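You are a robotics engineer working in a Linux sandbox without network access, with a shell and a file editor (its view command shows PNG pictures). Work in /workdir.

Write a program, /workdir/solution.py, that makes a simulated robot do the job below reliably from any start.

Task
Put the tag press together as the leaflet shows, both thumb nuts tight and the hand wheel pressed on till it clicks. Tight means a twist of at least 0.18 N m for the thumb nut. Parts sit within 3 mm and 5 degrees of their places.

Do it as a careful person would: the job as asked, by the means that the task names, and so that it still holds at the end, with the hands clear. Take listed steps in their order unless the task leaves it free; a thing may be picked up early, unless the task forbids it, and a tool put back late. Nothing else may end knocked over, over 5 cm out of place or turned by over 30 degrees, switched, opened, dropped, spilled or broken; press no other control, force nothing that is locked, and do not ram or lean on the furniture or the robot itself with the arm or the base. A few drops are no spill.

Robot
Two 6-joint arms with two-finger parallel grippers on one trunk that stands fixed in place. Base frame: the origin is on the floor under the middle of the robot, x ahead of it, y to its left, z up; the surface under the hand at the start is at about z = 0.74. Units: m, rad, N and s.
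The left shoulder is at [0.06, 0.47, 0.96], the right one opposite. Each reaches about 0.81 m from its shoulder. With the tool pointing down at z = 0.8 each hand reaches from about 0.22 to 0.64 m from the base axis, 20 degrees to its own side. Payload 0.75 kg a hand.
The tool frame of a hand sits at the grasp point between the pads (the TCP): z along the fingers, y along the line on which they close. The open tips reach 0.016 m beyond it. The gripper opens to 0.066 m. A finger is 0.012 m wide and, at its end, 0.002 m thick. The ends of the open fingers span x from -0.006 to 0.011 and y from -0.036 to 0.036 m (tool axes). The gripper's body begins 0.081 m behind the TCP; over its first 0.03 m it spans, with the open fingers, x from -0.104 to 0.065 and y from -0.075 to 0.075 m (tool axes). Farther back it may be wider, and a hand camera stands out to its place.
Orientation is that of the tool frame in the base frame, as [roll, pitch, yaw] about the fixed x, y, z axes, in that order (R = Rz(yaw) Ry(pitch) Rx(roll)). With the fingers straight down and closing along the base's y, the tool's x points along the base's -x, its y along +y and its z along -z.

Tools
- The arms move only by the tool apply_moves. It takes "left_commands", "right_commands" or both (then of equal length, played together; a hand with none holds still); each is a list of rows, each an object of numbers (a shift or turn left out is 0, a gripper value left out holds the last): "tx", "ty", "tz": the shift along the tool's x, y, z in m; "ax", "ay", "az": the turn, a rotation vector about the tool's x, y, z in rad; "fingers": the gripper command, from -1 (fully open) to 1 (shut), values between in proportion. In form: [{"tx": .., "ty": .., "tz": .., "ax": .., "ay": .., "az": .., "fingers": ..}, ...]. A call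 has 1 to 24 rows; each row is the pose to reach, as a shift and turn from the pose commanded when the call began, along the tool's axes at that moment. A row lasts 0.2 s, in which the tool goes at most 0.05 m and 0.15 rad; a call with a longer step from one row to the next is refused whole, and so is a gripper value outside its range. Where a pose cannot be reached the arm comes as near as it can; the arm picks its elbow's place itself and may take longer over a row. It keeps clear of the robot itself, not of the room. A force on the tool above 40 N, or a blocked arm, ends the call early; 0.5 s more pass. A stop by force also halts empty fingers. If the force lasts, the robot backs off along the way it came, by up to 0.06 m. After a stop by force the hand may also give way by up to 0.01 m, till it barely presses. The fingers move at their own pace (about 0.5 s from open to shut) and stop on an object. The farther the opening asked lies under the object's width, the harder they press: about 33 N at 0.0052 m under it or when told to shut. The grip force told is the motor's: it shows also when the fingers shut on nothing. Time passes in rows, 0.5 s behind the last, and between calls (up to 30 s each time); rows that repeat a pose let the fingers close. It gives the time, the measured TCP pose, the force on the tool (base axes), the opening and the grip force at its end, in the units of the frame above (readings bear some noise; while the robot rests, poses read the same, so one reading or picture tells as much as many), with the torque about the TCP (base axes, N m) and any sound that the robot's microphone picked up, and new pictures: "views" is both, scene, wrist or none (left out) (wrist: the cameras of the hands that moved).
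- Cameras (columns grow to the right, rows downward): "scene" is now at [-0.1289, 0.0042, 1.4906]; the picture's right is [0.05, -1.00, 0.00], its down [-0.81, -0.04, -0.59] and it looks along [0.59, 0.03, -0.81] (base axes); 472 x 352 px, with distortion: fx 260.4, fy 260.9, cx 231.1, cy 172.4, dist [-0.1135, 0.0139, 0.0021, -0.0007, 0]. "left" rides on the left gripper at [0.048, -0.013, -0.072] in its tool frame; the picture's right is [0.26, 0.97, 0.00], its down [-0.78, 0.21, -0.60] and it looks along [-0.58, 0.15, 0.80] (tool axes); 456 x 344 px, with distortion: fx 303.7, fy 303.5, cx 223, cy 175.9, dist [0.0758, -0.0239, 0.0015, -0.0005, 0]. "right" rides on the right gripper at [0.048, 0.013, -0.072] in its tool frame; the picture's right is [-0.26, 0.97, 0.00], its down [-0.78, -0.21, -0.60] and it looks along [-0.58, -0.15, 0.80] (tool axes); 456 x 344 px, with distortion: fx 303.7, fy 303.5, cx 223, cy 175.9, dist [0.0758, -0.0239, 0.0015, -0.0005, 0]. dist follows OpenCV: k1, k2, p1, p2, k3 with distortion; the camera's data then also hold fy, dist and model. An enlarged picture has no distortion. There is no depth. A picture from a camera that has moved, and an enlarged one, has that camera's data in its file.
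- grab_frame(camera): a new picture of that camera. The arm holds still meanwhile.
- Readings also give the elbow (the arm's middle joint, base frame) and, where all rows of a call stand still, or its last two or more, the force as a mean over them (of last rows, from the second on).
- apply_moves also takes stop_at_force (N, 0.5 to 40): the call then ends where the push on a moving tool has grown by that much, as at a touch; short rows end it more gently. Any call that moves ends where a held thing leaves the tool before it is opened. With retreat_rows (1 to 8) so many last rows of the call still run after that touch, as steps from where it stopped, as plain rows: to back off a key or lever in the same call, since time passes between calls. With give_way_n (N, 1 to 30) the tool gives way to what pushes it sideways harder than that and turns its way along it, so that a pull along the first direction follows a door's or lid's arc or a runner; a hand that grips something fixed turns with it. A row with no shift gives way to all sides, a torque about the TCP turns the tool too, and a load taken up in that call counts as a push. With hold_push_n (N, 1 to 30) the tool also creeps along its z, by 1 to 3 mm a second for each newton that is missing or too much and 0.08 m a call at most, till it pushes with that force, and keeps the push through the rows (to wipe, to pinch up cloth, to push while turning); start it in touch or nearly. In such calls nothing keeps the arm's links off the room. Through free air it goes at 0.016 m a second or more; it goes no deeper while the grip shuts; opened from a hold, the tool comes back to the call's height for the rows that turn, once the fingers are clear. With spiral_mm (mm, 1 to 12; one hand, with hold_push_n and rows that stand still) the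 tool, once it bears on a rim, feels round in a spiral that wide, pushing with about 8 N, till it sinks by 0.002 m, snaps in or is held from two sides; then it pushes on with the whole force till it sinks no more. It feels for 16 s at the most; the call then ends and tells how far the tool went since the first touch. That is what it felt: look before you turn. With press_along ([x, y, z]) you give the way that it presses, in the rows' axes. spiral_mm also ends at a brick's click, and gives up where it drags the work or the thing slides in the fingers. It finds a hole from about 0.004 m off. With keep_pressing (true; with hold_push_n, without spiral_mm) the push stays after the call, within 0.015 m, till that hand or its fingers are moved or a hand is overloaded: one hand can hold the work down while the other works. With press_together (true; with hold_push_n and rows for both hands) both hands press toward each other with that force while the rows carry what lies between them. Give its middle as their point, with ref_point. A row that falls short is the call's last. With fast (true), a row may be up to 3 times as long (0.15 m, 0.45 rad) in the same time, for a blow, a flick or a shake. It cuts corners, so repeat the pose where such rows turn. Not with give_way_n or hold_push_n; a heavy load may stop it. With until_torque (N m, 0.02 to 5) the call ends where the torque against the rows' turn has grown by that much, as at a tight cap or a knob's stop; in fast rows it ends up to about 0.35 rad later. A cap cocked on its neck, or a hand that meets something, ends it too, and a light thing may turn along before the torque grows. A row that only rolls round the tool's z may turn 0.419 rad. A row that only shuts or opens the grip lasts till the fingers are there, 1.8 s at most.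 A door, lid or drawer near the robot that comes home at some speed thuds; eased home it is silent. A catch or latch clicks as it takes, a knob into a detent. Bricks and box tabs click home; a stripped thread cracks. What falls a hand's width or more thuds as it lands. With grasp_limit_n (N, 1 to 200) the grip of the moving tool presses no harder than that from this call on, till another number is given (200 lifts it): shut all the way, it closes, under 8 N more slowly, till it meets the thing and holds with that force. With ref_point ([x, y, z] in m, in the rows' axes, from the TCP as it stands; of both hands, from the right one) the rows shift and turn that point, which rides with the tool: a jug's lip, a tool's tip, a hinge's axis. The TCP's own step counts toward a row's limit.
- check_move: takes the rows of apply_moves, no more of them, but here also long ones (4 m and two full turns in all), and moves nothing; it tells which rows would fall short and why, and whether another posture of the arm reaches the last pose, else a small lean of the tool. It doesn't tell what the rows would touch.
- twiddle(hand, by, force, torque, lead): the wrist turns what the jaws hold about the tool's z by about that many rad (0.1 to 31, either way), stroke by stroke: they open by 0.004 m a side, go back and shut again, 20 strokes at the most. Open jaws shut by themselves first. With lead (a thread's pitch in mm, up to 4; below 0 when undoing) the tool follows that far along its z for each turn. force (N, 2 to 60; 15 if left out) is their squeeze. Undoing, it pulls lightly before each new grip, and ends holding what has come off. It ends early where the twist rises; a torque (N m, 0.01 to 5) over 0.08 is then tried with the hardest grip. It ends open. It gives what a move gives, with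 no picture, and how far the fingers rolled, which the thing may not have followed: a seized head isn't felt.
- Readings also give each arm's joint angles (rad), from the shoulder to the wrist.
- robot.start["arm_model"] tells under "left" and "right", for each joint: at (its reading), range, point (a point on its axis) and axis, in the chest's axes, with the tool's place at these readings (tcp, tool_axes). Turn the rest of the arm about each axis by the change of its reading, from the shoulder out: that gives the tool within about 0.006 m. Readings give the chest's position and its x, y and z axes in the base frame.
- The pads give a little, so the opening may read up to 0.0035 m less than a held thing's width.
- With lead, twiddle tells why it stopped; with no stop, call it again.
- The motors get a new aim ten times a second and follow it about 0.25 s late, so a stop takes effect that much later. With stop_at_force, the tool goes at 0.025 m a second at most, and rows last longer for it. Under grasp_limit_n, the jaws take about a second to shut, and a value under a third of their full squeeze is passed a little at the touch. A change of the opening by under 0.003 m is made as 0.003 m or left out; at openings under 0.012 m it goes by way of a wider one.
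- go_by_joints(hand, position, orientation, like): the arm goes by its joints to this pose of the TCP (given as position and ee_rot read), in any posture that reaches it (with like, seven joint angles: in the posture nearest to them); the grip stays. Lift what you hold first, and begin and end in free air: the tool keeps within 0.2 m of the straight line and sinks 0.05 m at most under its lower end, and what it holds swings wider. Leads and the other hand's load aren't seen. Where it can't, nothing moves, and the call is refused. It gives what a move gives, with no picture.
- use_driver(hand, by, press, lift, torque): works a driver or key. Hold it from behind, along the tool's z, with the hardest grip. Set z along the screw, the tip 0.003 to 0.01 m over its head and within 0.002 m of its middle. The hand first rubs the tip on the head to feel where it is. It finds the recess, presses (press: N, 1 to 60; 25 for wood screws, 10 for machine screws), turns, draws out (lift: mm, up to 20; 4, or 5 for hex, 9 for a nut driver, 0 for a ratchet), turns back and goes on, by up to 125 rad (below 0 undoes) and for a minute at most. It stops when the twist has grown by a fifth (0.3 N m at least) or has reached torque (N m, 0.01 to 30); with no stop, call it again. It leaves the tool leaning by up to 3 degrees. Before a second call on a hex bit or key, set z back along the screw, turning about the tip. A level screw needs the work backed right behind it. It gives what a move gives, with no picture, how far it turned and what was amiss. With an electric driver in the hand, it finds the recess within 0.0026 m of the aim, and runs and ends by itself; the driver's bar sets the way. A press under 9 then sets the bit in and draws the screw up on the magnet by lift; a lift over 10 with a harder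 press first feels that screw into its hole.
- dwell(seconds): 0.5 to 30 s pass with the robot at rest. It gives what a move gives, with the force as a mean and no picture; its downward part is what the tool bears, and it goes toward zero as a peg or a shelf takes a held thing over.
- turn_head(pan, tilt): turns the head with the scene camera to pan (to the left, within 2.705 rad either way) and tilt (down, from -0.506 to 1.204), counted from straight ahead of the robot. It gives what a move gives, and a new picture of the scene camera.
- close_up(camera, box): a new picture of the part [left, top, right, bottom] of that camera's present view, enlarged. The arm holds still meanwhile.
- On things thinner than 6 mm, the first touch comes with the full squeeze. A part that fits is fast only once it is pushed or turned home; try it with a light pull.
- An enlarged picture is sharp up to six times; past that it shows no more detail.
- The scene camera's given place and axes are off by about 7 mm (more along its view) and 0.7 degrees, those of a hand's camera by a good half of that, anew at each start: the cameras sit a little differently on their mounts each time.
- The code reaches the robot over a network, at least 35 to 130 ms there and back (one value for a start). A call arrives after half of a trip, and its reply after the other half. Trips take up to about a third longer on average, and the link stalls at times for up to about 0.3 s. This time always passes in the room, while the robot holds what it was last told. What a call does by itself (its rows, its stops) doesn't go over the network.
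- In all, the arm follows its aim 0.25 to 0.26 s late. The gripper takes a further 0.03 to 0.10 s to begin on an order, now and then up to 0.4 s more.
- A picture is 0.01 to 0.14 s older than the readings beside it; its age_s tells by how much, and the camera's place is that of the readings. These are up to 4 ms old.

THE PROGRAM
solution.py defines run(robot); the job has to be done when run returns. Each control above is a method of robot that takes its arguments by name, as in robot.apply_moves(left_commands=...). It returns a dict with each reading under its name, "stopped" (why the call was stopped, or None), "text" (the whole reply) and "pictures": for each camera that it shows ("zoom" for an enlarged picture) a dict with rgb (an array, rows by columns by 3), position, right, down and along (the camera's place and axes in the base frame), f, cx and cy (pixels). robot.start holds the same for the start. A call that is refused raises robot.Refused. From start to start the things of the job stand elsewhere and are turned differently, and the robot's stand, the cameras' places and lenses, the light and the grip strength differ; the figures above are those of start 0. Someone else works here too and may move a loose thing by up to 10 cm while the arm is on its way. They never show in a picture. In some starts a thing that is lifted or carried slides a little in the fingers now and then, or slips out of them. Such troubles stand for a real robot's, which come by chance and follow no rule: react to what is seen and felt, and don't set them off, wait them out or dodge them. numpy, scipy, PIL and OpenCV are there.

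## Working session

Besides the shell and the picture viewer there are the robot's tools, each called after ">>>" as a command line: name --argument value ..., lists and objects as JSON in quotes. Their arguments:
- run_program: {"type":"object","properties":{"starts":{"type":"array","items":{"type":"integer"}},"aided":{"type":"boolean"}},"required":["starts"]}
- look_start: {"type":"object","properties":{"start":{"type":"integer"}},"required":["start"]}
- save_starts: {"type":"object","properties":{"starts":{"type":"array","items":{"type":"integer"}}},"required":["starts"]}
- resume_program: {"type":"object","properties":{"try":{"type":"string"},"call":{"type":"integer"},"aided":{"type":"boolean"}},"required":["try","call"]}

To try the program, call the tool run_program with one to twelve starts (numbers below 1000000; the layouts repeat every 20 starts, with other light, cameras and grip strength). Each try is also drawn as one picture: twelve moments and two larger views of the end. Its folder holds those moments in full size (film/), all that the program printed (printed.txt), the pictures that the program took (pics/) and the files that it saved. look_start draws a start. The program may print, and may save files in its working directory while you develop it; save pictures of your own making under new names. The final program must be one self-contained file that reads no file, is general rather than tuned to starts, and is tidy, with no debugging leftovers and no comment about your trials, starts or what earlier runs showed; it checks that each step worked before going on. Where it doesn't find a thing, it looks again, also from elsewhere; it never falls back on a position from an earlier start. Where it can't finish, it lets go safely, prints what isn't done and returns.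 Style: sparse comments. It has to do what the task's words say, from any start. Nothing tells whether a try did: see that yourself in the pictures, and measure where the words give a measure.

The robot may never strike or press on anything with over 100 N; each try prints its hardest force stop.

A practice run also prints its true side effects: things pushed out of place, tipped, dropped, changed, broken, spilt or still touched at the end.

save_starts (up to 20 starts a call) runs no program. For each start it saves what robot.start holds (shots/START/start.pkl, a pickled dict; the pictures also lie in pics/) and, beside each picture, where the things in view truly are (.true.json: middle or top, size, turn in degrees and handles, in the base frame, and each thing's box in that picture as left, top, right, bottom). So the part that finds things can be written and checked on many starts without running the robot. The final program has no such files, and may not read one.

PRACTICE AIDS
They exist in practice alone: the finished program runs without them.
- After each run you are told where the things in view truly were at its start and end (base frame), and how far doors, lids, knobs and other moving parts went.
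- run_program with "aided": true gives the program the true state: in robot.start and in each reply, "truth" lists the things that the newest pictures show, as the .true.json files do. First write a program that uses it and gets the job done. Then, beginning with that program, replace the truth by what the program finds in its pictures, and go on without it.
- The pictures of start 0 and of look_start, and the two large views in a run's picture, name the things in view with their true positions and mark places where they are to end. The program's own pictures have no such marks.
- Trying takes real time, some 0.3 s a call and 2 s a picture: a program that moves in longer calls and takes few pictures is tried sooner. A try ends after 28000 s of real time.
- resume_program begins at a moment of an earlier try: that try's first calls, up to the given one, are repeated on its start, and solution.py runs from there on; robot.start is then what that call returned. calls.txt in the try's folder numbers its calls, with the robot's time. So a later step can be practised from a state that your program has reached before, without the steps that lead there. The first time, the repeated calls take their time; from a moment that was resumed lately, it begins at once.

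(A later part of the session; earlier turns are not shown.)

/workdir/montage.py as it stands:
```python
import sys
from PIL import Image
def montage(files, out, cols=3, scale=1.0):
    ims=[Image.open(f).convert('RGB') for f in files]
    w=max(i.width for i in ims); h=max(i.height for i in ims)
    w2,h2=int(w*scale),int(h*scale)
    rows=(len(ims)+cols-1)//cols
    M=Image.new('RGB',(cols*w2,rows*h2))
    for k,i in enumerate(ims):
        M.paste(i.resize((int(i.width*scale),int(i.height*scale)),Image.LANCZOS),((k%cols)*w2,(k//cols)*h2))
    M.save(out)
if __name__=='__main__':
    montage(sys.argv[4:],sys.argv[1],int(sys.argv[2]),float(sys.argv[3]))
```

View /workdir/runs/049_start54/film.png

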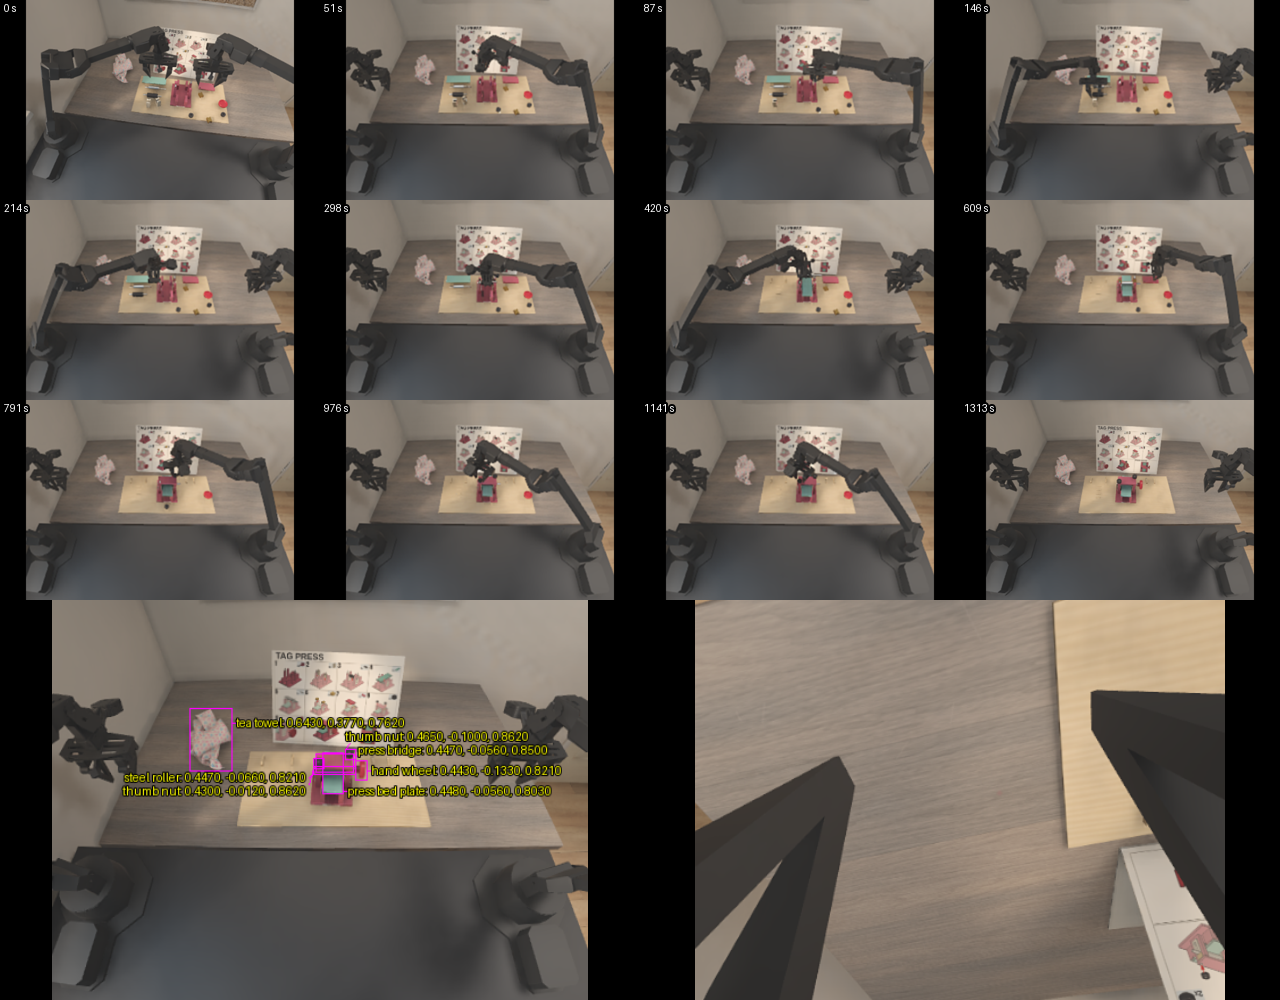

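```bash
cd /workdir && awk '/CHECKPOINT 288/ {f=1} /CHECKPOINT 507/ {f=0} f' runs/049_start51/notes.txt | grep -v "^travel\|survey\] *$\|^survey thumb\|^survey hand\|feed\|_sight" | cut -c1-190 | head -120
```

```text
CHECKPOINT 288 t 519.20 cpu 82.70 13:17:21
===== a bridge is not in its place
PLAN bridge right 6.14 1 seat [  0.   0. 104.] grip [   0.      6.51    7.48  110.4  -110.4    29.58] tool [  89.01 -166.58   20.49 -110.67 -110.29  -29.03]
tips [0.74 0.67 0.67 0.78 0.77] [ 0.06 -5.16  4.94] [0.09 0.03 0.12]
tips [0.74 0.67 0.67 0.78 0.77] [ 0.06 -5.16  4.94] [0.09 0.03 0.12]
tips [0.74 0.67 0.67 0.78 0.77] [ 0.06 -5.16  4.94] [0.09 0.03 0.12]
tips [0.74 0.67 0.67 0.78 0.77] [ 0.06 -5.17  4.96] [0.08 0.03 0.12]
tips [0.74 0.67 0.67 0.78 0.77] [ 0.06 -5.17  4.96] [0.08 0.03 0.12]
tips [0.74 0.67 0.67 0.78 0.77] [ 0.06 -5.17  4.96] [0.08 0.03 0.12]
  [s109_tips] 0.74
  [s110_tips] 0.67
  [s111_tips] 0.67
  [s112_tips] 0.78
  [s113_tips] 0.77
calibrated right [-0.41 -0.56  0.52 -0.61  0.86 -2.57] [-0.61  6.18  2.05] [-0.06 -0.17 -0.26] [ 4.49  0.22 -3.87] [ 0.    0.36  0.13  0.15  0.49 -0.    0.14]
track 0.56 1788 [ 0.71 -0.8   0.    0.   -0.    0.17]
  locate 0.84 188 other 0.84 188 True
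  lying 0.84 0.84 [-0.01 -0.04 -0.08  0.19  0.21 -0.02]
  [s114_locate] 0.84 188 [-0.6  1.8  1.4  0.2 -0.4 -0.1]
  lying 0.85 0.85 [-0.   -0.06 -0.15  0.11  0.44 -0.03]
  [s115_locate] 0.85 149 [-0.2  0.1  0.2  0.   0.1 -0. ]
  approach [ 1.17 -0.6  -1.09 -0.2   0.28 -0.18] [-9.69 -5.6   3.13]
GRASP bridge miss [ 1.17 -0.6  -1.09 -0.2   0.28 -0.18] after [ 1.63 -0.59 -0.93 -0.17  0.16  0.07] width 55.20 56 27.00
  [s116_hold] 0.85 0.85 132 [ 0.5  0.1  0.  -0.  -0.2  0. ]
sight_near 130.26 [24.1  0.   8.3  0.  22.   0. ]
  said right ['stopped in row 5 (right hand): the held thing left the tool; the commanded pose is now the measured one']
TROUBLE the bridge slipped out of the fingers 
track 0.48 1785 [ 0.03 -0.02 -0.    0.   -0.   -0.09]
survey bridge 0.68 116 [112.1   36.31  -1.95 -17.4  -12.36 172.8 ] taken
survey bridge 0.60 116 [101.96  33.34  13.89   5.53 -15.14 175.38] 
CHECKPOINT 325 t 593.20 cpu 102.87 13:18:57
===== a bridge is not in its place
PLAN bridge left 43.88 1 seat [  0.   0. 104.] grip [   0.    -44.53   15.38 -122.05  122.05   10.68] tool [112.84  78.16  19.69 127.78 113.26   9.61]
track 0.46 1787 [-0.01 -0.07 -0.    0.   -0.   -0.07]
  locate 0.07 183 other 0.30 177 True
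  lying 0.30 0.30 [ 0.46  1.96 -1.21  1.25  0.08  0.46]
  [s122_locate] 0.30 177 [-13.6  -9.6  18.   -8.2  11.4   6.2]
TROUBLE the bridge is not where it was seen 
track 0.48 1784 [-0.   -0.09 -0.    0.    0.   -0.07]
survey bridge 0.58 110 [101.41  29.23  13.86   4.28  -5.01 168.33] taken
survey bridge 0.41 111 [108.92  31.69   5.15  -1.53  -2.23 167.02] 
CHECKPOINT 337 t 621.90 cpu 116.26 13:19:44
===== a bridge is not in its place
PLAN bridge right 101.21 1 seat [  0.   0. 104.] grip [  0.   -50.89  13.96 -94.15  94.15  49.01] tool [ 91.78 -21.44  25.05 -80.14 101.2   48.18]
track 0.47 1781 [-0.04 -0.11 -0.    0.   -0.   -0.08]
  locate 0.23 112 other 0.51 127 True
  lying 0.45 0.51 [-1.14 -5.48 -1.25  1.32 -3.67  3.51]
  [s126_locate] 0.45 125 [ 31.7 103.6 -16.8  -3.3  -2.9  17.8]
TROUBLE the bridge lies where no hand gets at it 
track 0.47 1787 [ 0.03 -0.09 -0.    0.   -0.   -0.07]
survey bridge 0.56 109 [100.79  29.45  13.86   2.23  -4.25 167.86] taken
survey bridge 0.41 111 [108.82  31.74   5.14  -1.72  -2.16 166.87] 
CHECKPOINT 349 t 661.20 cpu 139.05 13:20:36
===== a bridge is not in its place
PLAN bridge right 110.02 1 seat [  0.   0. 104.] grip [  0.   -50.89  13.96 -94.15  94.15  49.01] tool [ 90.4  -20.98  25.4  -80.25 100.95  46.28]
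track 0.46 1781 [-0.03 -0.13 -0.    0.   -0.   -0.09]
  locate 0.23 84 other 0.47 129 True
  lying 0.16 0.47 [ -7.52 -31.43   6.74  -0.27  -4.97 -17.7 ]
  [s130_locate] 0.47 129 [15.3 35.  -5.6 -2.6  3.1 18.9]
PLAN bridge left 17.22 1 seat [  0.   0. 104.] grip [   0.    -52.01   13.02 -113.44 -113.44  -25.15] tool [ 111.01  116.28   21.19  119.43 -104.02   21.9 ]
track 0.47 1787 [-0.04 -0.09 -0.    0.   -0.   -0.06]
  locate 0.22 150 other 0.55 176 True
  lying 0.53 0.55 [ 0.01  0.2   0.94 -2.27 -0.64  0.01]
  [s132_locate] 0.53 177 [-8.5 10.4  7.8  0.4 -4.5 -6.7]
  lying 0.41 0.42 [ 0.02  0.19 -0.15 -0.22 -0.4  -0.03]
  [s133_locate] 0.41 125 [-2.3 -1.8  0.2 -0.  -0.2  0. ]
  approach [ 0.98 -0.88 -0.68  0.14  0.07 -0.41] [-12.74   7.52   2.76]
GRASP bridge miss [ 0.98 -0.88 -0.68  0.14  0.07 -0.41] after [ 1.29 -1.19 -0.05  0.2   0.14 -0.41] width 0.00 56 20.80
TROUBLE the fingers missed the bridge 
track 0.47 1785 [-0.04 -0.07 -0.    0.    0.   -0.07]
survey bridge 0.57 110 [101.34  29.21  13.87   4.27  -5.17 168.34] taken
survey bridge 0.41 111 [108.8   31.72   5.16  -1.77  -2.19 166.93] 
CHECKPOINT 375 t 714.90 cpu 152.97 13:21:28
===== a bridge is not in its place
PLAN bridge right 102.18 1 seat [  0.   0. 104.] grip [  0.   -50.89  13.96 -94.15  94.15  49.01] tool [ 91.72 -21.48  24.96 -80.09 101.11  48.25]
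track 0.47 1780 [-0.   -0.11 -0.    0.   -0.   -0.07]
  locate 0.24 107 other 0.50 124 True
  lying 0.47 0.50 [-2.33 -2.07 -1.04  1.54 -3.56  4.53]
  [s137_locate] 0.47 122 [ 31.  101.9 -16.4  -3.5  -3.   17.5]
TROUBLE the bridge lies where no hand gets at it 
track 0.47 1787 [-0.01 -0.08 -0.    0.   -0.   -0.06]
survey bridge 0.41 111 [108.97  31.69   5.13  -1.21  -2.53 167.13] taken
survey bridge 0.40 106 [ 47.28  23.06  65.29 -10.82   2.27 164.73] 
CHECKPOINT 387 t 753.90 cpu 175.71 13:22:21
===== a bridge is not in its place
PLAN bridge right 108.50 1 seat [  0.   0. 104.] grip [  0.   -50.89  13.96 -94.15  94.15  49.01] tool [ 97.42 -18.3   17.48 -80.73 100.62  42.94]
track 0.46 1781 [-0.03 -0.11 -0.    0.   -0.   -0.12]
  locate 0.20 97 other 0.46 130 True
  lying 0.44 0.46 [ -5.54 -13.16   0.08   0.99  -4.5    1.48]
  [s141_locate] 0.44 129 [ -7.6 -12.3   7.   -1.7   0.9  20. ]
PLAN bridge left 18.39 1 seat [  0.   0. 104.] grip [   0.    -45.27   15.48 -119.27  119.27   15.7 ] tool [ 95.64  64.33  27.6  111.15 126.32 -14.78]
track 0.46 1786 [-0.01 -0.13 -0.    0.    0.   -0.04]
  locate 0.11 156 other 0.40 145 True
  lying 0.10 0.40 [ 0.73 37.91 -4.53  7.27 -0.05  9.57]
  [s142_locate] 0.40 145 [ -3.2 -39.7   6.4  -7.3  -0.1 -10.2]
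PLAN bridge right 8.25 1 seat [  0.   0. 104.] grip [   0.    -43.71   10.61 -100.84 -100.84  -41.77] tool [  96.06  -62.23   34.58 -108.66 -102.84  -36.75]
track 0.46 1775 [-0.07 -0.16 -0.    0.    0.   -0.09]
  locate 0.43 188 other 0.50 157 True
  lying 0.34 0.50 [ 9.23  0.33  3.17 -0.48  5.21  0.22]
  [s143_locate] 0.50 157 [ 7.6 12.  -7.6  7.6 -5.8  3.2]
DRAG right [119.62 -43.67  28.74  59.83 144.45  52.58] [ 17.68 -17.68   0.  ]
  locate 0.57 67 other 0.59 38 True
  lying 0.55 0.59 [ 2.55 -2.75 -1.7   1.03  3.53  0.82]
  [s144_locate] 0.55 40 [-98.7   3.  101.2  -0.5   5.2  -0.1]
DRAG right [  -2.43  -12.47  130.52 -164.62    0.    -20.53] [-23.29 -86.93   0.  ]
  dragged [-30.03 -87.3  -44.21  -1.43   1.58   0.2 ] [ 5.8   8.25 -2.49]
TROUBLE the bridge had to be drawn clear first 
track 0.53 1343 [ 0.37  0.35 -0.    0.    0.    0.3 ]
survey bridge 0.44 171 [ 44.95  25.6   65.85  -3.23   1.73 159.98] taken
survey bridge 0.43 110 [110.51  38.78  -1.95 -16.02  -8.35 165.76] 
CHECKPOINT 419 t 842.10 cpu 197.98 13:24:18
===== a bridge is not in its place
PLAN bridge left 5.63 1 seat [  0.   0. 104.] grip [  0.   -48.9   15.   127.28 127.28   0.  ] tool [  61.15   71.96   80.15 -102.81  146.79   -3.87]
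track 0.50 1707 [ 0.37  0.29 -0.    0.   -0.    0.19]
  locate 0.10 121 other 0.10 105 True
  lying 0.12 0.10 [-1.34  2.19 -1.5  -0.85 -1.66 -1.55]
  [s149_locate] 0.12 112 [14.2  6.3 -1.1  1.7  1.9 -7.9]
TROUBLE the bridge is not where it was seen 
track 0.50 1713 [ 0.29  0.33  0.    0.   -0.    0.25]
survey bridge 0.44 110 [110.55  38.32  -1.96 -16.21  -8.91 166.13] taken
```

```bash
cd /workdir && cat src/i_plan.py; cat show.sh
```

```text
# ---------------------------------------------------------------- choosing hands and grips

def viewing(tool, T):
    """One tool pose or many, drawn back and aside till the camera has a part at T in full view."""
    seen = np.einsum('...ji,...j->...i', tool[..., :3, :3], T[:3, 3] - tool[..., :3, 3])
    view = tool.copy()
    view[..., :3, 3] += tool[..., :3, 0] * (np.clip(seen[..., :1], -25, 25) + 22) - 55 * tool[..., :3, 2]
    return view


def opening(width, T):
    """How wide the fingers open round a part at T: there is less room inside the frame."""
    return min(width + (6 if (np.abs(T[:2, 3]) < (40, 55)).all() else 11), FULL_OPENING)


class Stop:
    """A pose that a part may be taken from or brought to, with the cost of each hand, grip and twin there."""

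    def __init__(self, bench, part, T, role, tools=None, arms=None, slack=0.0):
        self.bench, self.part, self.T, self.role, self.arms = bench, part, T, role, arms or bench.arms
        self.slack = slack
        kind = part.kind
        self.tools = T @ (kind.tools if tools is None else tools)
        self.cost = np.full((len(self.arms),) + self.tools.shape[:2], np.inf)
        self.checked = np.zeros(self.cost.shape, bool)
        for a, arm in enumerate(self.arms):
            lowest = (self.tools[..., 2, :3] @ arm.hand(30)[1].points.T).min(-1) + self.tools[..., 2, 3]
            tilt = np.arccos(np.clip(self.tools[..., :3, 2] @ (kind.way if role == 'seat' else -EZ), -1, 1)) / DEG
            use = (lowest > -3) & (tilt < 66) & (role != 'seat' or kind.way[1] * arm.side <= 0)
            if use.any():
                gives = (0, 0, 0, 0) if role == 'seat' else (0, 3, 20)
                strain = np.max([arm.strain(U, give) for U, give in zip(self.way(self.tools[use]), gives)], 0)
                above = unit((self.tools[use] @ arm.mount - T)[:, :3, 3] - 40 * self.tools[use][:, :3, 2])[:, 2]
                grazing = np.maximum(0.6 - above, 0) * (role != 'seat')
                doubt = bench.misgiving(arm, self.tools[use])
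                self.cost[a][use] = strain + (tilt[use] / 60) ** 2 + 25 * grazing ** 2 + doubt

    def way(self, H):
        """The tool poses that go with gripping there."""
        kind = self.part.kind
        if self.role != 'seat':
            return [H, raised(H, 20), viewing(H, self.T)]
        return [pose(-kind.way * d) @ H for d in np.linspace(0, kind.rims[0] + 12, 4)]

    def check(self, a, g, t, width):
        """Adds what the hand would come near to the cost. Returns whether that was known already."""
        if self.checked[a, g, t]:
            return True
        self.checked[a, g, t] = True
        arm, H, seated = self.arms[a], self.tools[g, t], self.role == 'seat'
        own = self.part.kind.shape.depth(apply(inv(self.T) @ H, arm.hand(width)[3])).min()
        fingers, palm = 20, own + 1
        for k, U in enumerate(self.way(H)):
            if not seated and k == 2:
                f, p = np.subtract(self.bench.hand_gaps(arm, arm.within_reach(U), FULL_OPENING, self.part), (6, 4))
                blocked = min(f, p) < 0
            else:
                f, p = np.min([self.bench.hand_gaps(arm, U, w, self.part) for w in (width, opening(width, self.T))], 0)
                blocked = min(f + 0.8, p - 1, palm - 1) < -self.slack
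            if blocked:
                self.cost[a, g, t] = np.inf
                return False
            fingers, palm = min(fingers, f), min(palm, p)
        self.gaps = fingers, palm  #dev
        self.cost[a, g, t] += (5 * max(1 - fingers / 5, 0) ** 2 + 8 * max(0.4 - fingers, 0)
                               + 3 * max(1 - palm / 14, 0) ** 2 + 3 * max(3.5 - palm, 0))
        return False


def free_spots(bench, part, lies):
    """Poses in which the part could be put down on the board."""
    kind, found = part.kind, []
    for x in (-122, -70, -15, 40):
        for y in range(-200, 201, 40):
            for lie in lies:
                for yaw in kind.yaws(lie, 30):
                    T = pose((x, y, 0)) @ turn(EZ, yaw) @ lie
                    P = apply(T, kind.points[::3]) * [1, 1, 0.2] + [0, 0, 12]
                    if bench.beyond_board(P).max() < -4 and bench.gap(P, part) > 11:
                        found.append(T)
    return found


def best_route(start, between, goals):
    """The cheapest chain of moves from start to a goal, each as (from, to, arm, grip), and its cost."""
    grips = start.part.kind.grips
    extra = np.array([g.cost for g in grips]) + 2.5
    stops = [start] + between + goals
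    costs = np.array([s.cost.min(-1) for s in stops])
    while True:
        reached, trail, best = np.r_[0, np.full(len(stops) - 1, np.inf)], [], (np.inf, 0, 0)
        for hop in range(4 if between else 1):
            reached[1 + len(between):] = np.inf
            taken = (reached[:, None, None] + costs + extra).reshape(len(stops), -1)
            brought = taken.min(0) + costs.reshape(len(stops), -1)
            trail.append((brought.argmin(1), taken.argmin(0)))
            reached = np.r_[np.inf, brought.min(1)[1:]]
            goal = 1 + len(between) + reached[1 + len(between):].argmin()
            best = min(best, (reached[goal], hop, goal))
        total, hop, to = best
        if not np.isfinite(total):
            return [], total
        route, known = [], True
        for hold, source in trail[hop::-1]:
            a, g = divmod(hold[to], len(grips))
            for k in (to, source[hold[to]]):
                known &= stops[k].check(a, g, stops[k].cost[a, g].argmin(), grips[g].width)
                costs[k, a, g] = stops[k].cost[a, g].min()
            route.insert(0, (stops[source[hold[to]]], stops[to], a, g))
            to = source[hold[to]]
        if known:
            return route, total


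class Move:
    """One part to be carried by one hand to a seat or to a spot on the way."""

    def __init__(self, route, cost):
        start, self.to, a, g = route[0]
        self.part, self.arm, self.cost = start.part, start.arms[a], cost
        self.hops = len(route)  #dev
        self.grip, self.tool = self.part.kind.grips[g], start.tools[g, start.cost[a, g].argmin()]


class Planner:
    """Plans for one part; what lies round its seats and spots is worked out once."""

    def __init__(self, bench, part):
        self.bench, self.part, self.between = bench, part, None
        taken = [p.seat for p in bench.seated() if p.kind is part.kind]
        self.goals = [Stop(bench, part, T, 'seat') for k, T in enumerate(part.kind.seats) if k not in taken]

    def plan(self, stay=None):
        """Without a hand that has looked at the part, and had better stay, its place counts as roughly known."""
        part, kind = self.part, self.part.kind
        start = Stop(self.bench, part, part.T, 'start', slack=0.7 if stay else 6)
        if stay:
            q = stay.rough_joints(viewing(start.tools, part.T))[0]
            start.cost += 1.0
            start.cost[self.bench.arms.index(stay)] -= np.exp(-np.abs(q - stay.q).max(-1) / (12 * DEG))
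        route, cost = best_route(start, [], self.goals)
        if cost > 7.5:
            if self.between is None:
                flat, _ = kind.levelled(part.T)
                lies = kind.lies[:1] if abs(flat[2, 3] - kind.lies[0][2, 3]) < 0.1 and flat[2, 2] > 0 else kind.lies[:3]
                self.between = [Stop(self.bench, part, T, 'spot') for T in free_spots(self.bench, part, lies)]
            route, cost = best_route(start, self.between, self.goals)
        return Move(route, cost) if route else None


def clear_ways(bench, part):
    """Shifts that would slide a part into the open, the best first."""
    P, ways = apply(part.T, part.kind.points[::2]), []
    least = min(bench.gap(P + 2 * EZ, part), 0) - 0.7
    for way in spin(EZ, np.arange(24) * 15 * DEG) @ EX:
        for length in range(5, 91, 5):
            Q = P + length * way
            if bench.gap(Q + 2 * EZ, part) < least:
                break
            room = min(bench.gap(Q * [1, 1, 0] + 14 * EZ, part), 14)
            remote = np.linalg.norm(np.abs(Q.mean(0)[:2] + (40, 0)) - (0, 120))
            if length >= 25:
                ways.append((remote / 25 + length / 40 - room, length * way))
    return [shift for _, shift in sorted(ways, key=lambda w: w[0])]


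def best_drag(bench, part):
    """A hand, its pose with the shut fingertips on top of a part, and the shift that draws the part into the open."""
    shape, back = part.kind.shape, inv(part.T)
    P = apply(part.T, part.kind.points)
    P = P[~shape.hides(apply(back, part.T[:3, 3] + 1000 * EZ), part.kind.points)
          & np.all([shape.holds(apply(back, P + (x, y, -4))) for x in (-3, 3) for y in (-3, 3)], 0)]
    P = P[np.unique(np.round(P / 12), axis=0, return_index=True)[1]]
    leans = [np.eye(3)] + [rot(axis * a * DEG) for axis in spin(EZ, np.arange(8) * 45 * DEG) @ EX for a in (20, 40, 55)]
    tools = np.array([pose(p, lean @ R @ DOWN) @ pose(-TIP) for p in P for lean in leans
                      for R in spin(EZ, np.arange(8) * 45 * DEG)]).reshape(-1, 4, 4)
    awkward = np.linalg.norm((tools @ pose(TIP) - part.T)[:, :2, 3], axis=1) / 15 + 3 * (1 + tools[:, 2, 2])
    for shift in clear_ways(bench, part)[:60:6] if len(tools) else []:
        costs = np.array([np.maximum(arm.strain(raised(tools, 15)), arm.strain(pose(shift) @ tools))
                          + awkward + bench.misgiving(arm, tools) for arm in bench.arms])
        for a, k in zip(*np.unravel_index(np.argsort(costs, axis=None)[:400], costs.shape)):
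            arm, T = bench.arms[a], tools[k]
            if np.isfinite(costs[a, k]) and all(min(bench.hand_gaps(arm, pose(s) @ T, 0, part)) > 2.5
                                                for s in (0 * shift, 15 * EZ, shift / 2, shift)):
                return arm, T, shift
    raise Trouble(f'the {part.kind.name} lies where no hand gets at it')


def best_sweep(bench, stud):
    """The longest easy stroke on a nut at this place: the hand, its grip, the nut's pose to begin with, the angle."""
    best = -np.inf, None
    turned = np.array([pose(stud) @ turn(EZ, -a * DEG) for a in range(0, 720, 10)])
    for arm in bench.arms:
        for tilt in range(-55, 56, 5):
            grip = Grip((0, 0, NUT_GRIP), FLATS, rot(FLATS * tilt * DEG) @ -EZ, 27).T
            tools = turned @ grip
            strain = np.maximum(arm.strain(tools), arm.strain(raised(tools, 10)))
            for k in np.nonzero(strain[:36] < 6)[0]:
                if bench.gap(apply(raised(tools[k], NUT_HOME - stud[2]), arm.hand(NUT_OPENING)[3])) < 10:
                    strain[k::36] = np.inf
            doubt = bench.misgiving(arm, tools)
            smooth = np.abs(np.diff(arm.rough_joints(tools)[0], axis=0)).max(1) < 30 * DEG
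            for first in range(36):
                for last in range(first + 6, first + 34, 3):
                    if not smooth[first:last].all() or strain[first:last + 1].max() > 6:
                        break
                    merit = np.log(last - first) - abs(tilt) / 60 - (strain[first:last + 1].max() + doubt[first]) / 8
                    if merit > best[0]:
                        best = merit, (arm, grip, turned[first], (last - first) * 10 * DEG)
    if best[1] is None:
        raise Trouble('no hand can turn the thumb nut')
    return best[1]
#!/bin/bash
# show.sh run from to [cols] [scale]
d=$(ls -d /workdir/runs/$1* | head -1); f=""
for i in $(seq $2 $3); do f="$f $(ls $d/s$(printf %03d $i)_*.jpg 2>/dev/null)"; done
python3 /workdir/montage.py /workdir/tmp/a.png ${4:-3} ${5:-0.75} $f
```

```bash
cd /workdir && ls runs/049_start51 | grep "^s1[12345]" | tr '\n' ' '; d=runs/049_start51; python3 montage.py tmp/a.png 3 0.9 $d/s119* $d/s122* $d/s126* $d/s132* $d/s143* $d/s144*; awk '/CHECKPOINT 431/ {f=1} /CHECKPOINT 507/ {f=0} f' runs/049_start51/notes.txt | grep -v "^travel\|survey\] *$\|^survey thumb\|^survey hand\|feed\|_sight" | cut -c1-170 | head -50
```

```text
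s110_tips.jpg s111_tips.jpg s112_tips.jpg s113_tips.jpg s114_locate.jpg s115_locate.jpg s116_hold.jpg s117_sight.jpg s118_survey.jpg s119_survey.jpg s120_survey.jpg s121_sight.jpg s122_locate.jpg s123_survey.jpg s124_survey.jpg s125_survey.jpg s126_locate.jpg s127_survey.jpg s128_survey.jpg s129_survey.jpg s130_locate.jpg s131_sight.jpg s132_locate.jpg s133_locate.jpg s134_survey.jpg s135_survey.jpg s136_survey.jpg s137_locate.jpg s138_survey.jpg s139_survey.jpg s140_survey.jpg s141_locate.jpg s142_locate.jpg s143_locate.jpg s144_locate.jpg s145_survey.jpg s146_survey.jpg s147_survey.jpg s148_sight.jpg s149_locate.jpg s150_survey.jpg s151_survey.jpg s152_survey.jpg s153_sight.jpg s154_locate.jpg s155_survey.jpg s156_survey.jpg s157_survey.jpg s158_sight.jpg s159_locate.jpg CHECKPOINT 431 t 873.60 cpu 216.61 13:25:11
===== a bridge is not in its place
PLAN bridge left 43.80 1 seat [  0.   0. 104.] grip [   0.    -24.75   15.48 -113.44  113.44   25.15] tool [112.63  61.03  16.26 127.7   97.67 -10.65]
track 0.48 1814 [ 0.3   0.33  0.    0.   -0.    0.27]
  locate 0.07 187 other 0.31 185 True
  [s154_locate] 0.31 185 [-11.7  -8.7  23.1  -7.9  14.2  12.4]
TROUBLE the bridge is not where it was seen 
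track 0.48 1813 [ 0.26  0.34  0.    0.   -0.    0.26]
survey bridge 0.38 80 [ 39.15   4.25  64.72  -2.77   1.97 160.27] taken
survey bridge 0.31 110 [110.63  38.33  -2.01 -15.8   -8.78 166.07] 
CHECKPOINT 443 t 902.60 cpu 231.47 13:25:48
===== a bridge is not in its place
PLAN bridge left 10.44 1 seat [  0.   0. 104.] grip [   0.    -50.87   13.98 -119.27 -119.27  -15.7 ] tool [  55.9    52.55   77.77   96.02 -137.09   16.15]
track 0.50 1681 [ 0.38  0.32 -0.    0.    0.    0.24]
  locate 0.10 92 other 0.55 52 False
  lying 0.55 0.55 [ 0.38  0.08 -0.31 -0.51  0.97  0.08]
  [s159_locate] 0.55 52 [ 14.   -4.1   0.3   2.6   0.4 -69.4]
PLAN bridge left 7.57 1 seat [  0.   0. 104.] grip [   0.    -29.49   12.48  110.4  -110.4    29.58] tool [  82.61    0.42   77.51 -173.65   -0.76  -46.59]
track 0.49 1767 [ 0.47  0.31 -0.    0.    0.    0.28]
  locate 0.45 145 other 0.36 132 False
  lying 0.32 0.45 [-0.81 -0.14  2.02 -1.76 -0.21 -0.91]
  [s161_locate] 0.45 145 [ 4.1  2.1 -3.1  1.5  0.  -0. ]
  lying 0.25 0.45 [-1.19  0.96  4.09 -1.81  0.48 -0.92]
  [s163_locate] 0.45 160 [ 4.3 -1.9 -1.7 -0.1 -0.6 -0.2]
  approach [ 1.02 -1.16 -0.48 -0.18  0.27 -0.04] [-9.38 10.36  1.88]
GRASP bridge miss [ 1.02 -1.16 -0.48 -0.18  0.27 -0.04] after [ 6.5  -4.89  0.47  0.31  0.59 -0.2 ] width 0.00 56 18.80
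TROUBLE the fingers missed the bridge 
track 0.51 1790 [0.14 0.33 0.   0.   0.   0.27]
survey bridge 0.79 213 [63.78 19.42 64.85  1.   -0.73 -1.38] taken
survey bridge 0.63 149 [118.95  29.5    6.96  -0.71  -7.55  -2.58] 
CHECKPOINT 471 t 977.50 cpu 263.28 13:27:32
===== a bridge is not in its place
PLAN bridge left 6.47 1 seat [  0.   0. 104.] grip [   0.    -50.87   13.98 -119.27 -119.27  -15.7 ] tool [  64.82   70.03   79.72  118.52 -121.61   15.32]
track 0.53 1666 [0.09 0.31 0.   0.   0.   0.22]
  locate 0.87 119 other 0.87 119 True
  lying 0.87 0.87 [-0.01 -0.06 -0.06  0.27  0.02 -0.03]
  [s168_locate] 0.87 119 [-0.  -0.6  0.1 -1.1  0.7 -0.9]
  lying 0.84 0.85 [ 0.05  0.01 -0.16  0.2   0.54  0.04]
  [s170_locate] 0.84 78 [-0.4  0.6 -0.5 -0.1 -0.1  0.6]
  approach [-1.03 -1.69 -2.51  0.42  0.21 -0.48] [-5.82  4.69  1.92]
  approach [-0.34 -1.03 -0.74  0.17  0.18  0.01] [-5.49  4.08  2.19]
GRASP bridge miss [-0.34 -1.03 -0.74  0.17  0.18  0.01] after [ 0.09 -1.04 -0.42  0.23  0.29  0.18] width 55.50 56 26.70
  [s171_hold] 0.86 0.86 68 [ 0.7  0.7  0.  -0.7  0.5  0.6]
sight_near 134.38 [49.61  0.59  7.96  0.    0.    0.  ]
  [s173_hold] 0.84 0.85 68 [-0.1 -0.   0.3 -0.  -0.3 -0. ]
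  [s174_hold] 0.81 0.81 68 [ 0.  -0.  -0.2 -0.2  0.3 -0.1]
  held up 1 1.76 [ 0.72 -0.61] aimed [0. 0.]
  [s176_hold] 0.82 0.82 68 [ 0.  -0.  -0.1 -0.1  0.1 -0.1]
  home 2 1.71 [ 1.43 -1.21] aimed [-0.25  0.25]
  [s179_inspect] 0.70 0.49 272 [-0.6 -0.1 -0.  -0.1 -0.   0.1]
```

View /workdir/tmp/a.png

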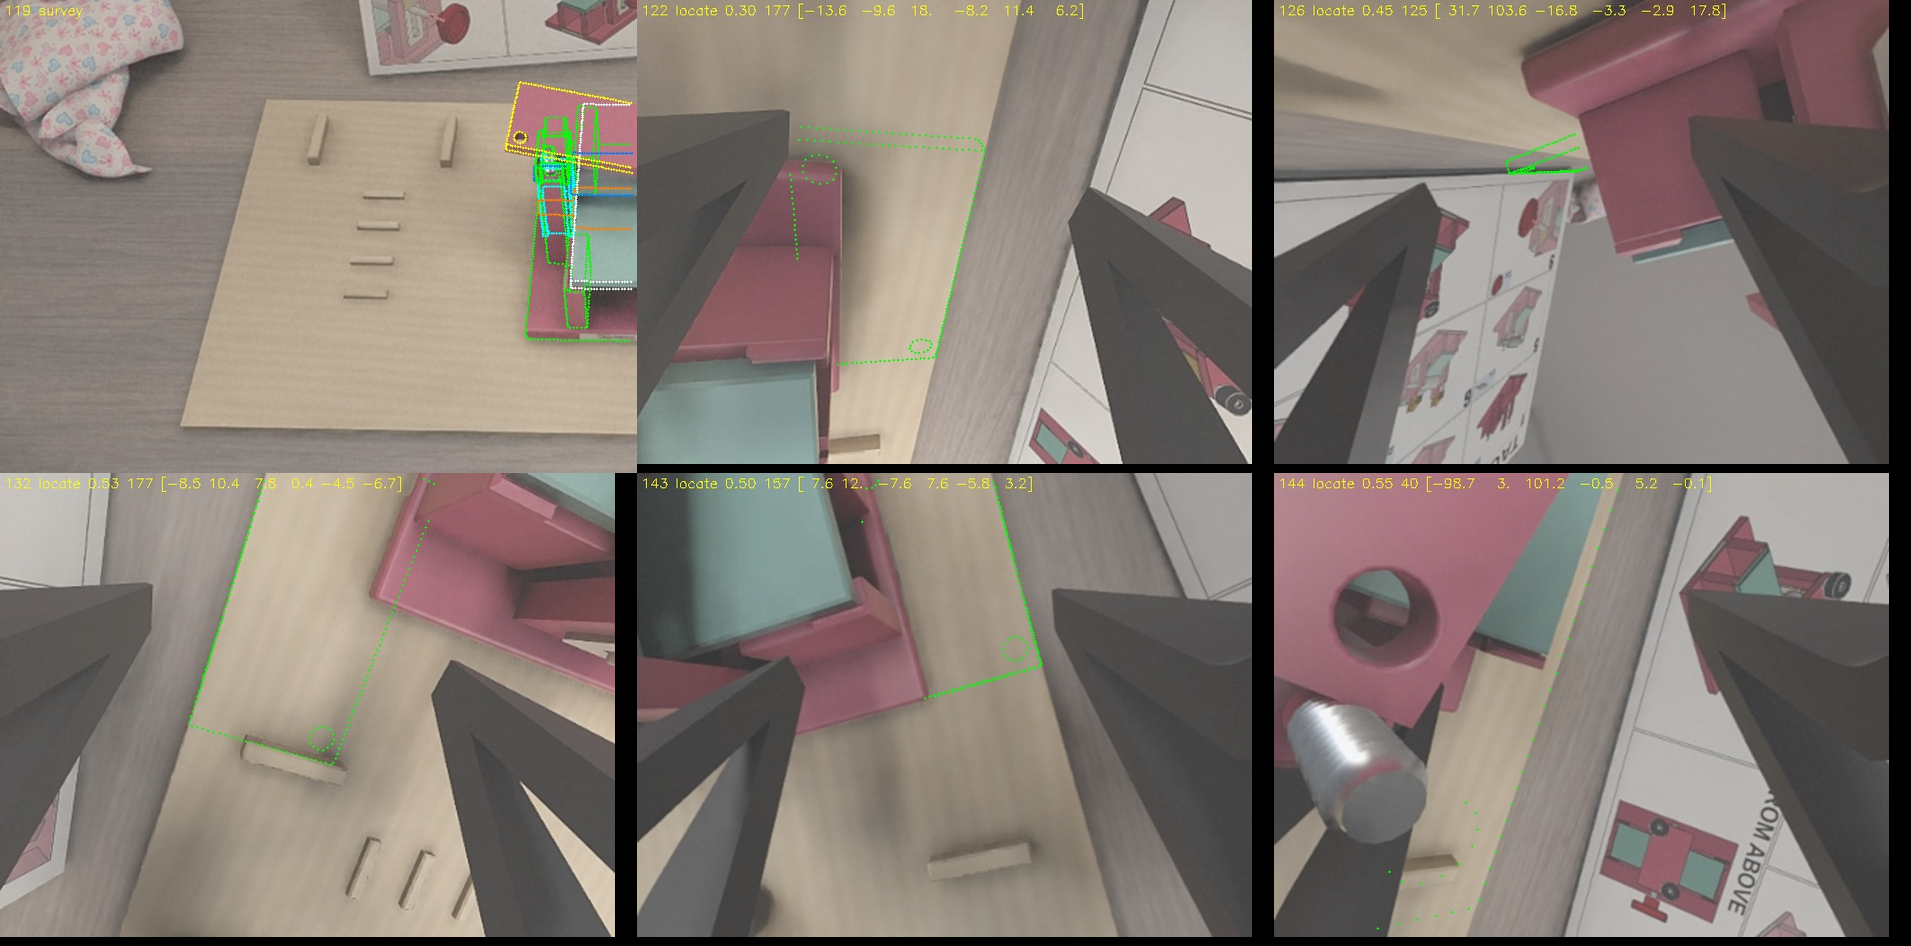

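```bash
cd /workdir && d=runs/049_start51; python3 montage.py tmp/b.png 3 0.8 $d/s118* $d/s145* $d/s149* $d/s159* $d/s161* $d/s163*; cat src/c_fit.py src/b_view.py; grep -n "LEVELS\|filling\|def bed_shape" -A1 src/d_shapes.py src/a_geom.py | head -40
```

```text
# ---------------------------------------------------------------- fitting shapes to pictures

class Fit:
    def __init__(self, T, score=0.0, count=0, info=None):
        self.T, self.score, self.count, self.info = T, score, count, info


def spread(shift, angle):
    """The information matrix of a guess with these standard deviations (mm, degrees), one or three each."""
    return np.diag(1 / np.r_[np.ones(3) * shift, np.ones(3) * angle * DEG] ** 2)


def edge_rows(view, cam, T, P, normal):
    """Pixels of the points, and how they move along their normals as the pose T is nudged."""
    C = apply(inv(cam) @ T, P)
    z = np.maximum(C[:, 2], 1)
    n = normal * view.f
    g = np.c_[n / z[:, None], -(n * C[:, :2]).sum(1) / z ** 2] @ cam[:3, :3].T
    return view.project(C), np.c_[g, np.cross(P @ T[:3, :3].T, g)]


def purity(shot, P):
    """Of those of the points that are in view, the share that shows their main hue."""
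    view, cam, others = shot
    uv = view.project(apply(inv(cam), P))
    seen = view.inside(uv)
    for shape, T, grow in others:
        seen &= ~shape.hides(apply(inv(T), cam[:3, 3]), apply(inv(T), P), grow + 1)
    if seen.sum() < 10:
        return 1.0
    hues = view.sample(view.tone, uv[None, seen])[0, :, 1:]
    return (np.linalg.norm(hues - np.median(hues, 0), axis=1) < 0.18).mean()


def refine(shots, shape, T, prior, guess=None, reaches=(6, 3, 2)):
    """Fits a shape's pose to the edges in several pictures, each as (view, its pose, occluders)."""
    guess = T if guess is None else guess
    H, score, count = 0 * prior, 0.0, 0
    for reach in reaches:
        found = []
        for view, cam, others in shots:
            back = inv(cam)
            P, uv, normal = view.outline(shape, back @ T, [(s, back @ U, g) for s, U, g in others])
            if len(P):
                found.append((view, cam, P, uv, normal) + view.find_edges(uv, normal, reach + 1))
        count = sum(len(f[2]) for f in found)
        if count < 8:
            return Fit(T, 0.0, count, 0 * prior)
        for width in np.geomspace(reach + 1, max(reach / 2, 1.3), 4):
            H, b, score = 0 * prior, -prior @ offset(T, guess), 0.0
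            for view, cam, P, uv, normal, shifts, strength in found:
                now, J = edge_rows(view, cam, T, P, normal)
                gap = shifts - ((now - uv) * normal).sum(1)[:, None]
                weight = strength / (strength + 0.02) * np.maximum(1 - (gap / width) ** 2, 0) ** 2
                weight[strength < 0.008] = 0
                k = np.arange(len(P)), weight.argmax(1)
                w = weight[k] * min(1.0, 60 / len(P) + 0.1)
                H = H + (J.T * w) @ J / (width / 2) ** 2
                b = b + (J.T * w) @ gap[k] / (width / 2) ** 2
                score += weight[k].sum()
            T = nudged(T, np.linalg.solve(H + prior, b))
    if shape.filling is not None:
        score *= min(purity(shots[0], apply(T, shape.filling)) + 0.03, 1) ** 3
    return Fit(T, score / count, count, H)


def best_shifts(view, uv, normal, reach, blur):
    """Scores every shift of an outline by up to reach pixels. Returns the scores and the step."""
    step = max(1, int(blur))
    maps = view.widened(blur)
    bins = np.round(np.arctan2(normal[:, 1], normal[:, 0]) / (np.pi / 8)).astype(int) % 8
    s = np.arange(-(reach // step), reach // step + 1) * step
    x = np.clip(np.round(uv[:, 0]).astype(int)[:, None] + s + 1, 0, view.w + 1)
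    y = np.clip(np.round(uv[:, 1]).astype(int)[:, None] + s + 1, 0, view.h + 1)
    return maps[bins[:, None, None], y[:, :, None], x[:, None, :]].mean(0), s


def peaks(score, count, apart=2):
    """Rows and columns of the highest local peaks."""
    score = np.where(score >= cv2.dilate(score, np.ones((3, 3), np.uint8)), score, -1)
    found = []
    while len(found) < count and score.max() > 0:
        row, col = np.unravel_index(score.argmax(), score.shape)
        score[max(row - apart, 0):row + apart + 1, max(col - apart, 0):col + apart + 1] = -1
        found.append((row, col))
    return found


def search(shot, shape, guesses, reach, prior, keep=4, blur=2):
    """Slides each guessed pose over the picture, and refines the best matches."""
    view, cam, others = shot
    back = inv(cam)
    others = [(s, back @ U, g) for s, U, g in others]
    starts = []
    for T in guesses:
        P, uv, normal = view.outline(shape, back @ T, others)
        if len(P) < 12:
            continue
        every = max(1, len(P) // 200)
        score, s = best_shifts(view, uv[::every], normal[::every], reach, blur)
        depth = np.median(apply(back @ T, P)[:, 2])
        for r, c in peaks(score, 3):
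            shift = cam[:3, :3] @ np.r_[[s[c], s[r]] / view.f * depth, 0]
            starts.append((score[r, c], pose(shift) @ T, T))
    starts.sort(key=lambda e: -e[0])
    fits = [refine([shot], shape, T, prior, guess, (3 * blur, 4, 2)) for _, T, guess in starts[:keep]]
    return sorted(fits, key=lambda f: -f.score) or [Fit(guesses[0], info=0 * prior)]


def on_level(view, cam, pixel, height):
    """The point at this height that a pixel shows."""
    ray = cam[:3, :3] @ view.rays(pixel)[0]
    return cam[:3, 3] + ray * (height - cam[2, 3]) / min(ray[2], -0.05)


def likeness(tone, colour):
    return np.exp(-0.5 * (((tone - colour[0]) / colour[1]) ** 2).sum(-1))


# ---------------------------------------------------------------- pictures

class View:
    """One picture. Poses that go with it are in the camera's axes: right, down, along."""

    def __init__(self, pic):
        self.rgb = np.asarray(pic['rgb'])[..., :3].astype(np.uint8)
        self.h, self.w = self.rgb.shape[:2]
        self.f = np.array([pic['f'], pic.get('fy', pic['f'])], float)
        self.c = np.array([pic['cx'], pic['cy']], float)
        self.dist = np.asarray(pic.get('dist', np.zeros(5)), float)
        R = Rotation.from_matrix(np.array([pic['right'], pic['down'], pic['along']]).T).as_matrix()
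        self.told = pose(1000 * np.asarray(pic['position'], float), R)
        smooth = cv2.GaussianBlur(self.rgb.astype(np.float32), (0, 0), 0.7)
        log = np.log(smooth + 12)
        r, g, b = np.moveaxis(log, 2, 0)
        self.tone = np.dstack([(r + g + b) / 3, 1.2 * (r - g), 1.2 * (g - b)]).astype(np.float32)
        self._maps = {}

    def project(self, P):
        z = np.maximum(P[..., 2], 1.0)
        x, y = P[..., 0] / z, P[..., 1] / z
        k1, k2, p1, p2, k3 = self.dist
        r2 = np.minimum(x * x + y * y, 2.0)
        k = 1 + r2 * (k1 + r2 * (k2 + r2 * k3))
        return np.stack([x * k + 2 * p1 * x * y + p2 * (r2 + 2 * x * x),
                         y * k + p1 * (r2 + 2 * y * y) + 2 * p2 * x * y], -1) * self.f + self.c

    def rays(self, uv):
        K = np.array([[self.f[0], 0, self.c[0]], [0, self.f[1], self.c[1]], [0, 0, 1]])
        xy = cv2.undistortPoints(np.asarray(uv, float).reshape(-1, 1, 2), K, self.dist)[:, 0]
        return np.c_[xy, np.ones(len(xy))]

    def inside(self, uv, margin=3):
        return ((uv >= margin) & (uv <= [self.w - 1 - margin, self.h - 1 - margin])).all(-1)

    def sample(self, image, uv):
        uv = uv.astype(np.float32)
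        return cv2.remap(image, uv[..., 0], uv[..., 1], cv2.INTER_LINEAR, borderMode=cv2.BORDER_REPLICATE)

    def widened(self, blur):
        """Edge strength from 0 to 1 for eight directions of the normal, spread over blur pixels."""
        if blur not in self._maps:
            gx = cv2.Sobel(self.tone, cv2.CV_32F, 1, 0, scale=0.125)
            gy = cv2.Sobel(self.tone, cv2.CV_32F, 0, 1, scale=0.125)
            disc = cv2.getStructuringElement(cv2.MORPH_ELLIPSE, (2 * blur + 1, 2 * blur + 1))
            maps = []
            for a in np.arange(8) * np.pi / 8:
                c, s = float(np.cos(a)), float(np.sin(a))
                across, along = np.linalg.norm(gx * c + gy * s, axis=2), np.linalg.norm(gy * c - gx * s, axis=2)
                e = cv2.GaussianBlur(np.maximum(across - 1.5 * along, 0), (0, 0), 0.8)
                e = cv2.GaussianBlur(cv2.dilate(e / (e + 0.02), disc), (0, 0), blur / 2)
                maps.append(np.pad(e, 1, constant_values=0.2))
            self._maps[blur] = np.array(maps)
        return self._maps[blur]

    def outline(self, shape, T, others=()):
        """Visible edge samples of a shape at pose T: model points, pixels and unit normals."""
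        P, D = shape.edges(inv(T)[:3, 3])
        C = apply(T, P)
        uv = self.project(C)
        keep = (C[:, 2] > 15) & self.inside(uv)
        for other, U, grow in others:
            if keep.any():
                back = inv(U)
                keep[keep] = ~other.hides(back[:3, 3], apply(back, C[keep]), grow)
        P, D, C, uv = P[keep], D[keep], C[keep], uv[keep]
        d = self.project(C + 0.5 * D @ T[:3, :3].T) - uv
        size = np.linalg.norm(d, axis=1)
        keep = size * C[:, 2] / self.f[0] > 0.15
        return P[keep], uv[keep], (d / (size[:, None] + 1e-9))[keep][:, ::-1] * [1, -1]

    def find_edges(self, uv, normal, reach):
        """Offsets and strengths of the three strongest edges along each normal."""
        s = np.arange(-reach - 2, reach + 3)
        line = uv[:, None] + normal[:, None] * s[None, :, None]
        side = (normal[:, ::-1] * [1, -1])[:, None]
        tone = sum(self.sample(self.tone, line + k * side) for k in (-1.5, 0, 1.5)) / 3
        g = np.linalg.norm(tone[:, 2:] - tone[:, :-2], axis=2) / 2
        a, b, c = g[:, :-2], g[:, 1:-1], g[:, 2:]
        peak = np.where((b >= a) & (b > c), b, 0)
        offset = s[2:-2] + 0.5 * (a - c) / np.minimum(a - 2 * b + c, -1e-9)
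        best = np.argsort(-peak, axis=1)[:, :3]
        return np.take_along_axis(offset, best, 1), np.take_along_axis(peak, best, 1)

    def cover(self, shape, T):
        """The pixels that a shape covers."""
        mask = np.zeros((self.h, self.w), np.uint8)
        for s in shape.solids:
            C = apply(T, s.points)
            if C[:, 2].min() > 5:
                cv2.fillConvexPoly(mask, cv2.convexHull(np.round(self.project(C) * 4).astype(np.int32)), 1, shift=2)
        return mask > 0
src/d_shapes.py:63:def bed_shape():
src/d_shapes.py-64-    shape = plate_shape(78, 29)
src/d_shapes.py:65:    shape.filling = np.array([(x, y, 0) for x in range(-76, 77, 2) for y in (-25, -12, 0, 12, 25)])
src/d_shapes.py-66-    return shape
--
src/d_shapes.py:78:LEVELS = -BOARD_THICKNESS, 0, 12, REST + 8, POST_TOP + 8
src/d_shapes.py-79-LEAFLET_FOOT, LEAFLET_LEAN = 154.0, 0.36
--
src/a_geom.py:136:    A filling is a set of points within that must all show the same hue.
src/a_geom.py-137-    """
--
src/a_geom.py:140:        self.solids, self.pitch, self.filling = solids, pitch, None
src/a_geom.py-141-        self.planes = np.vstack([s.planes for s in solids])
```

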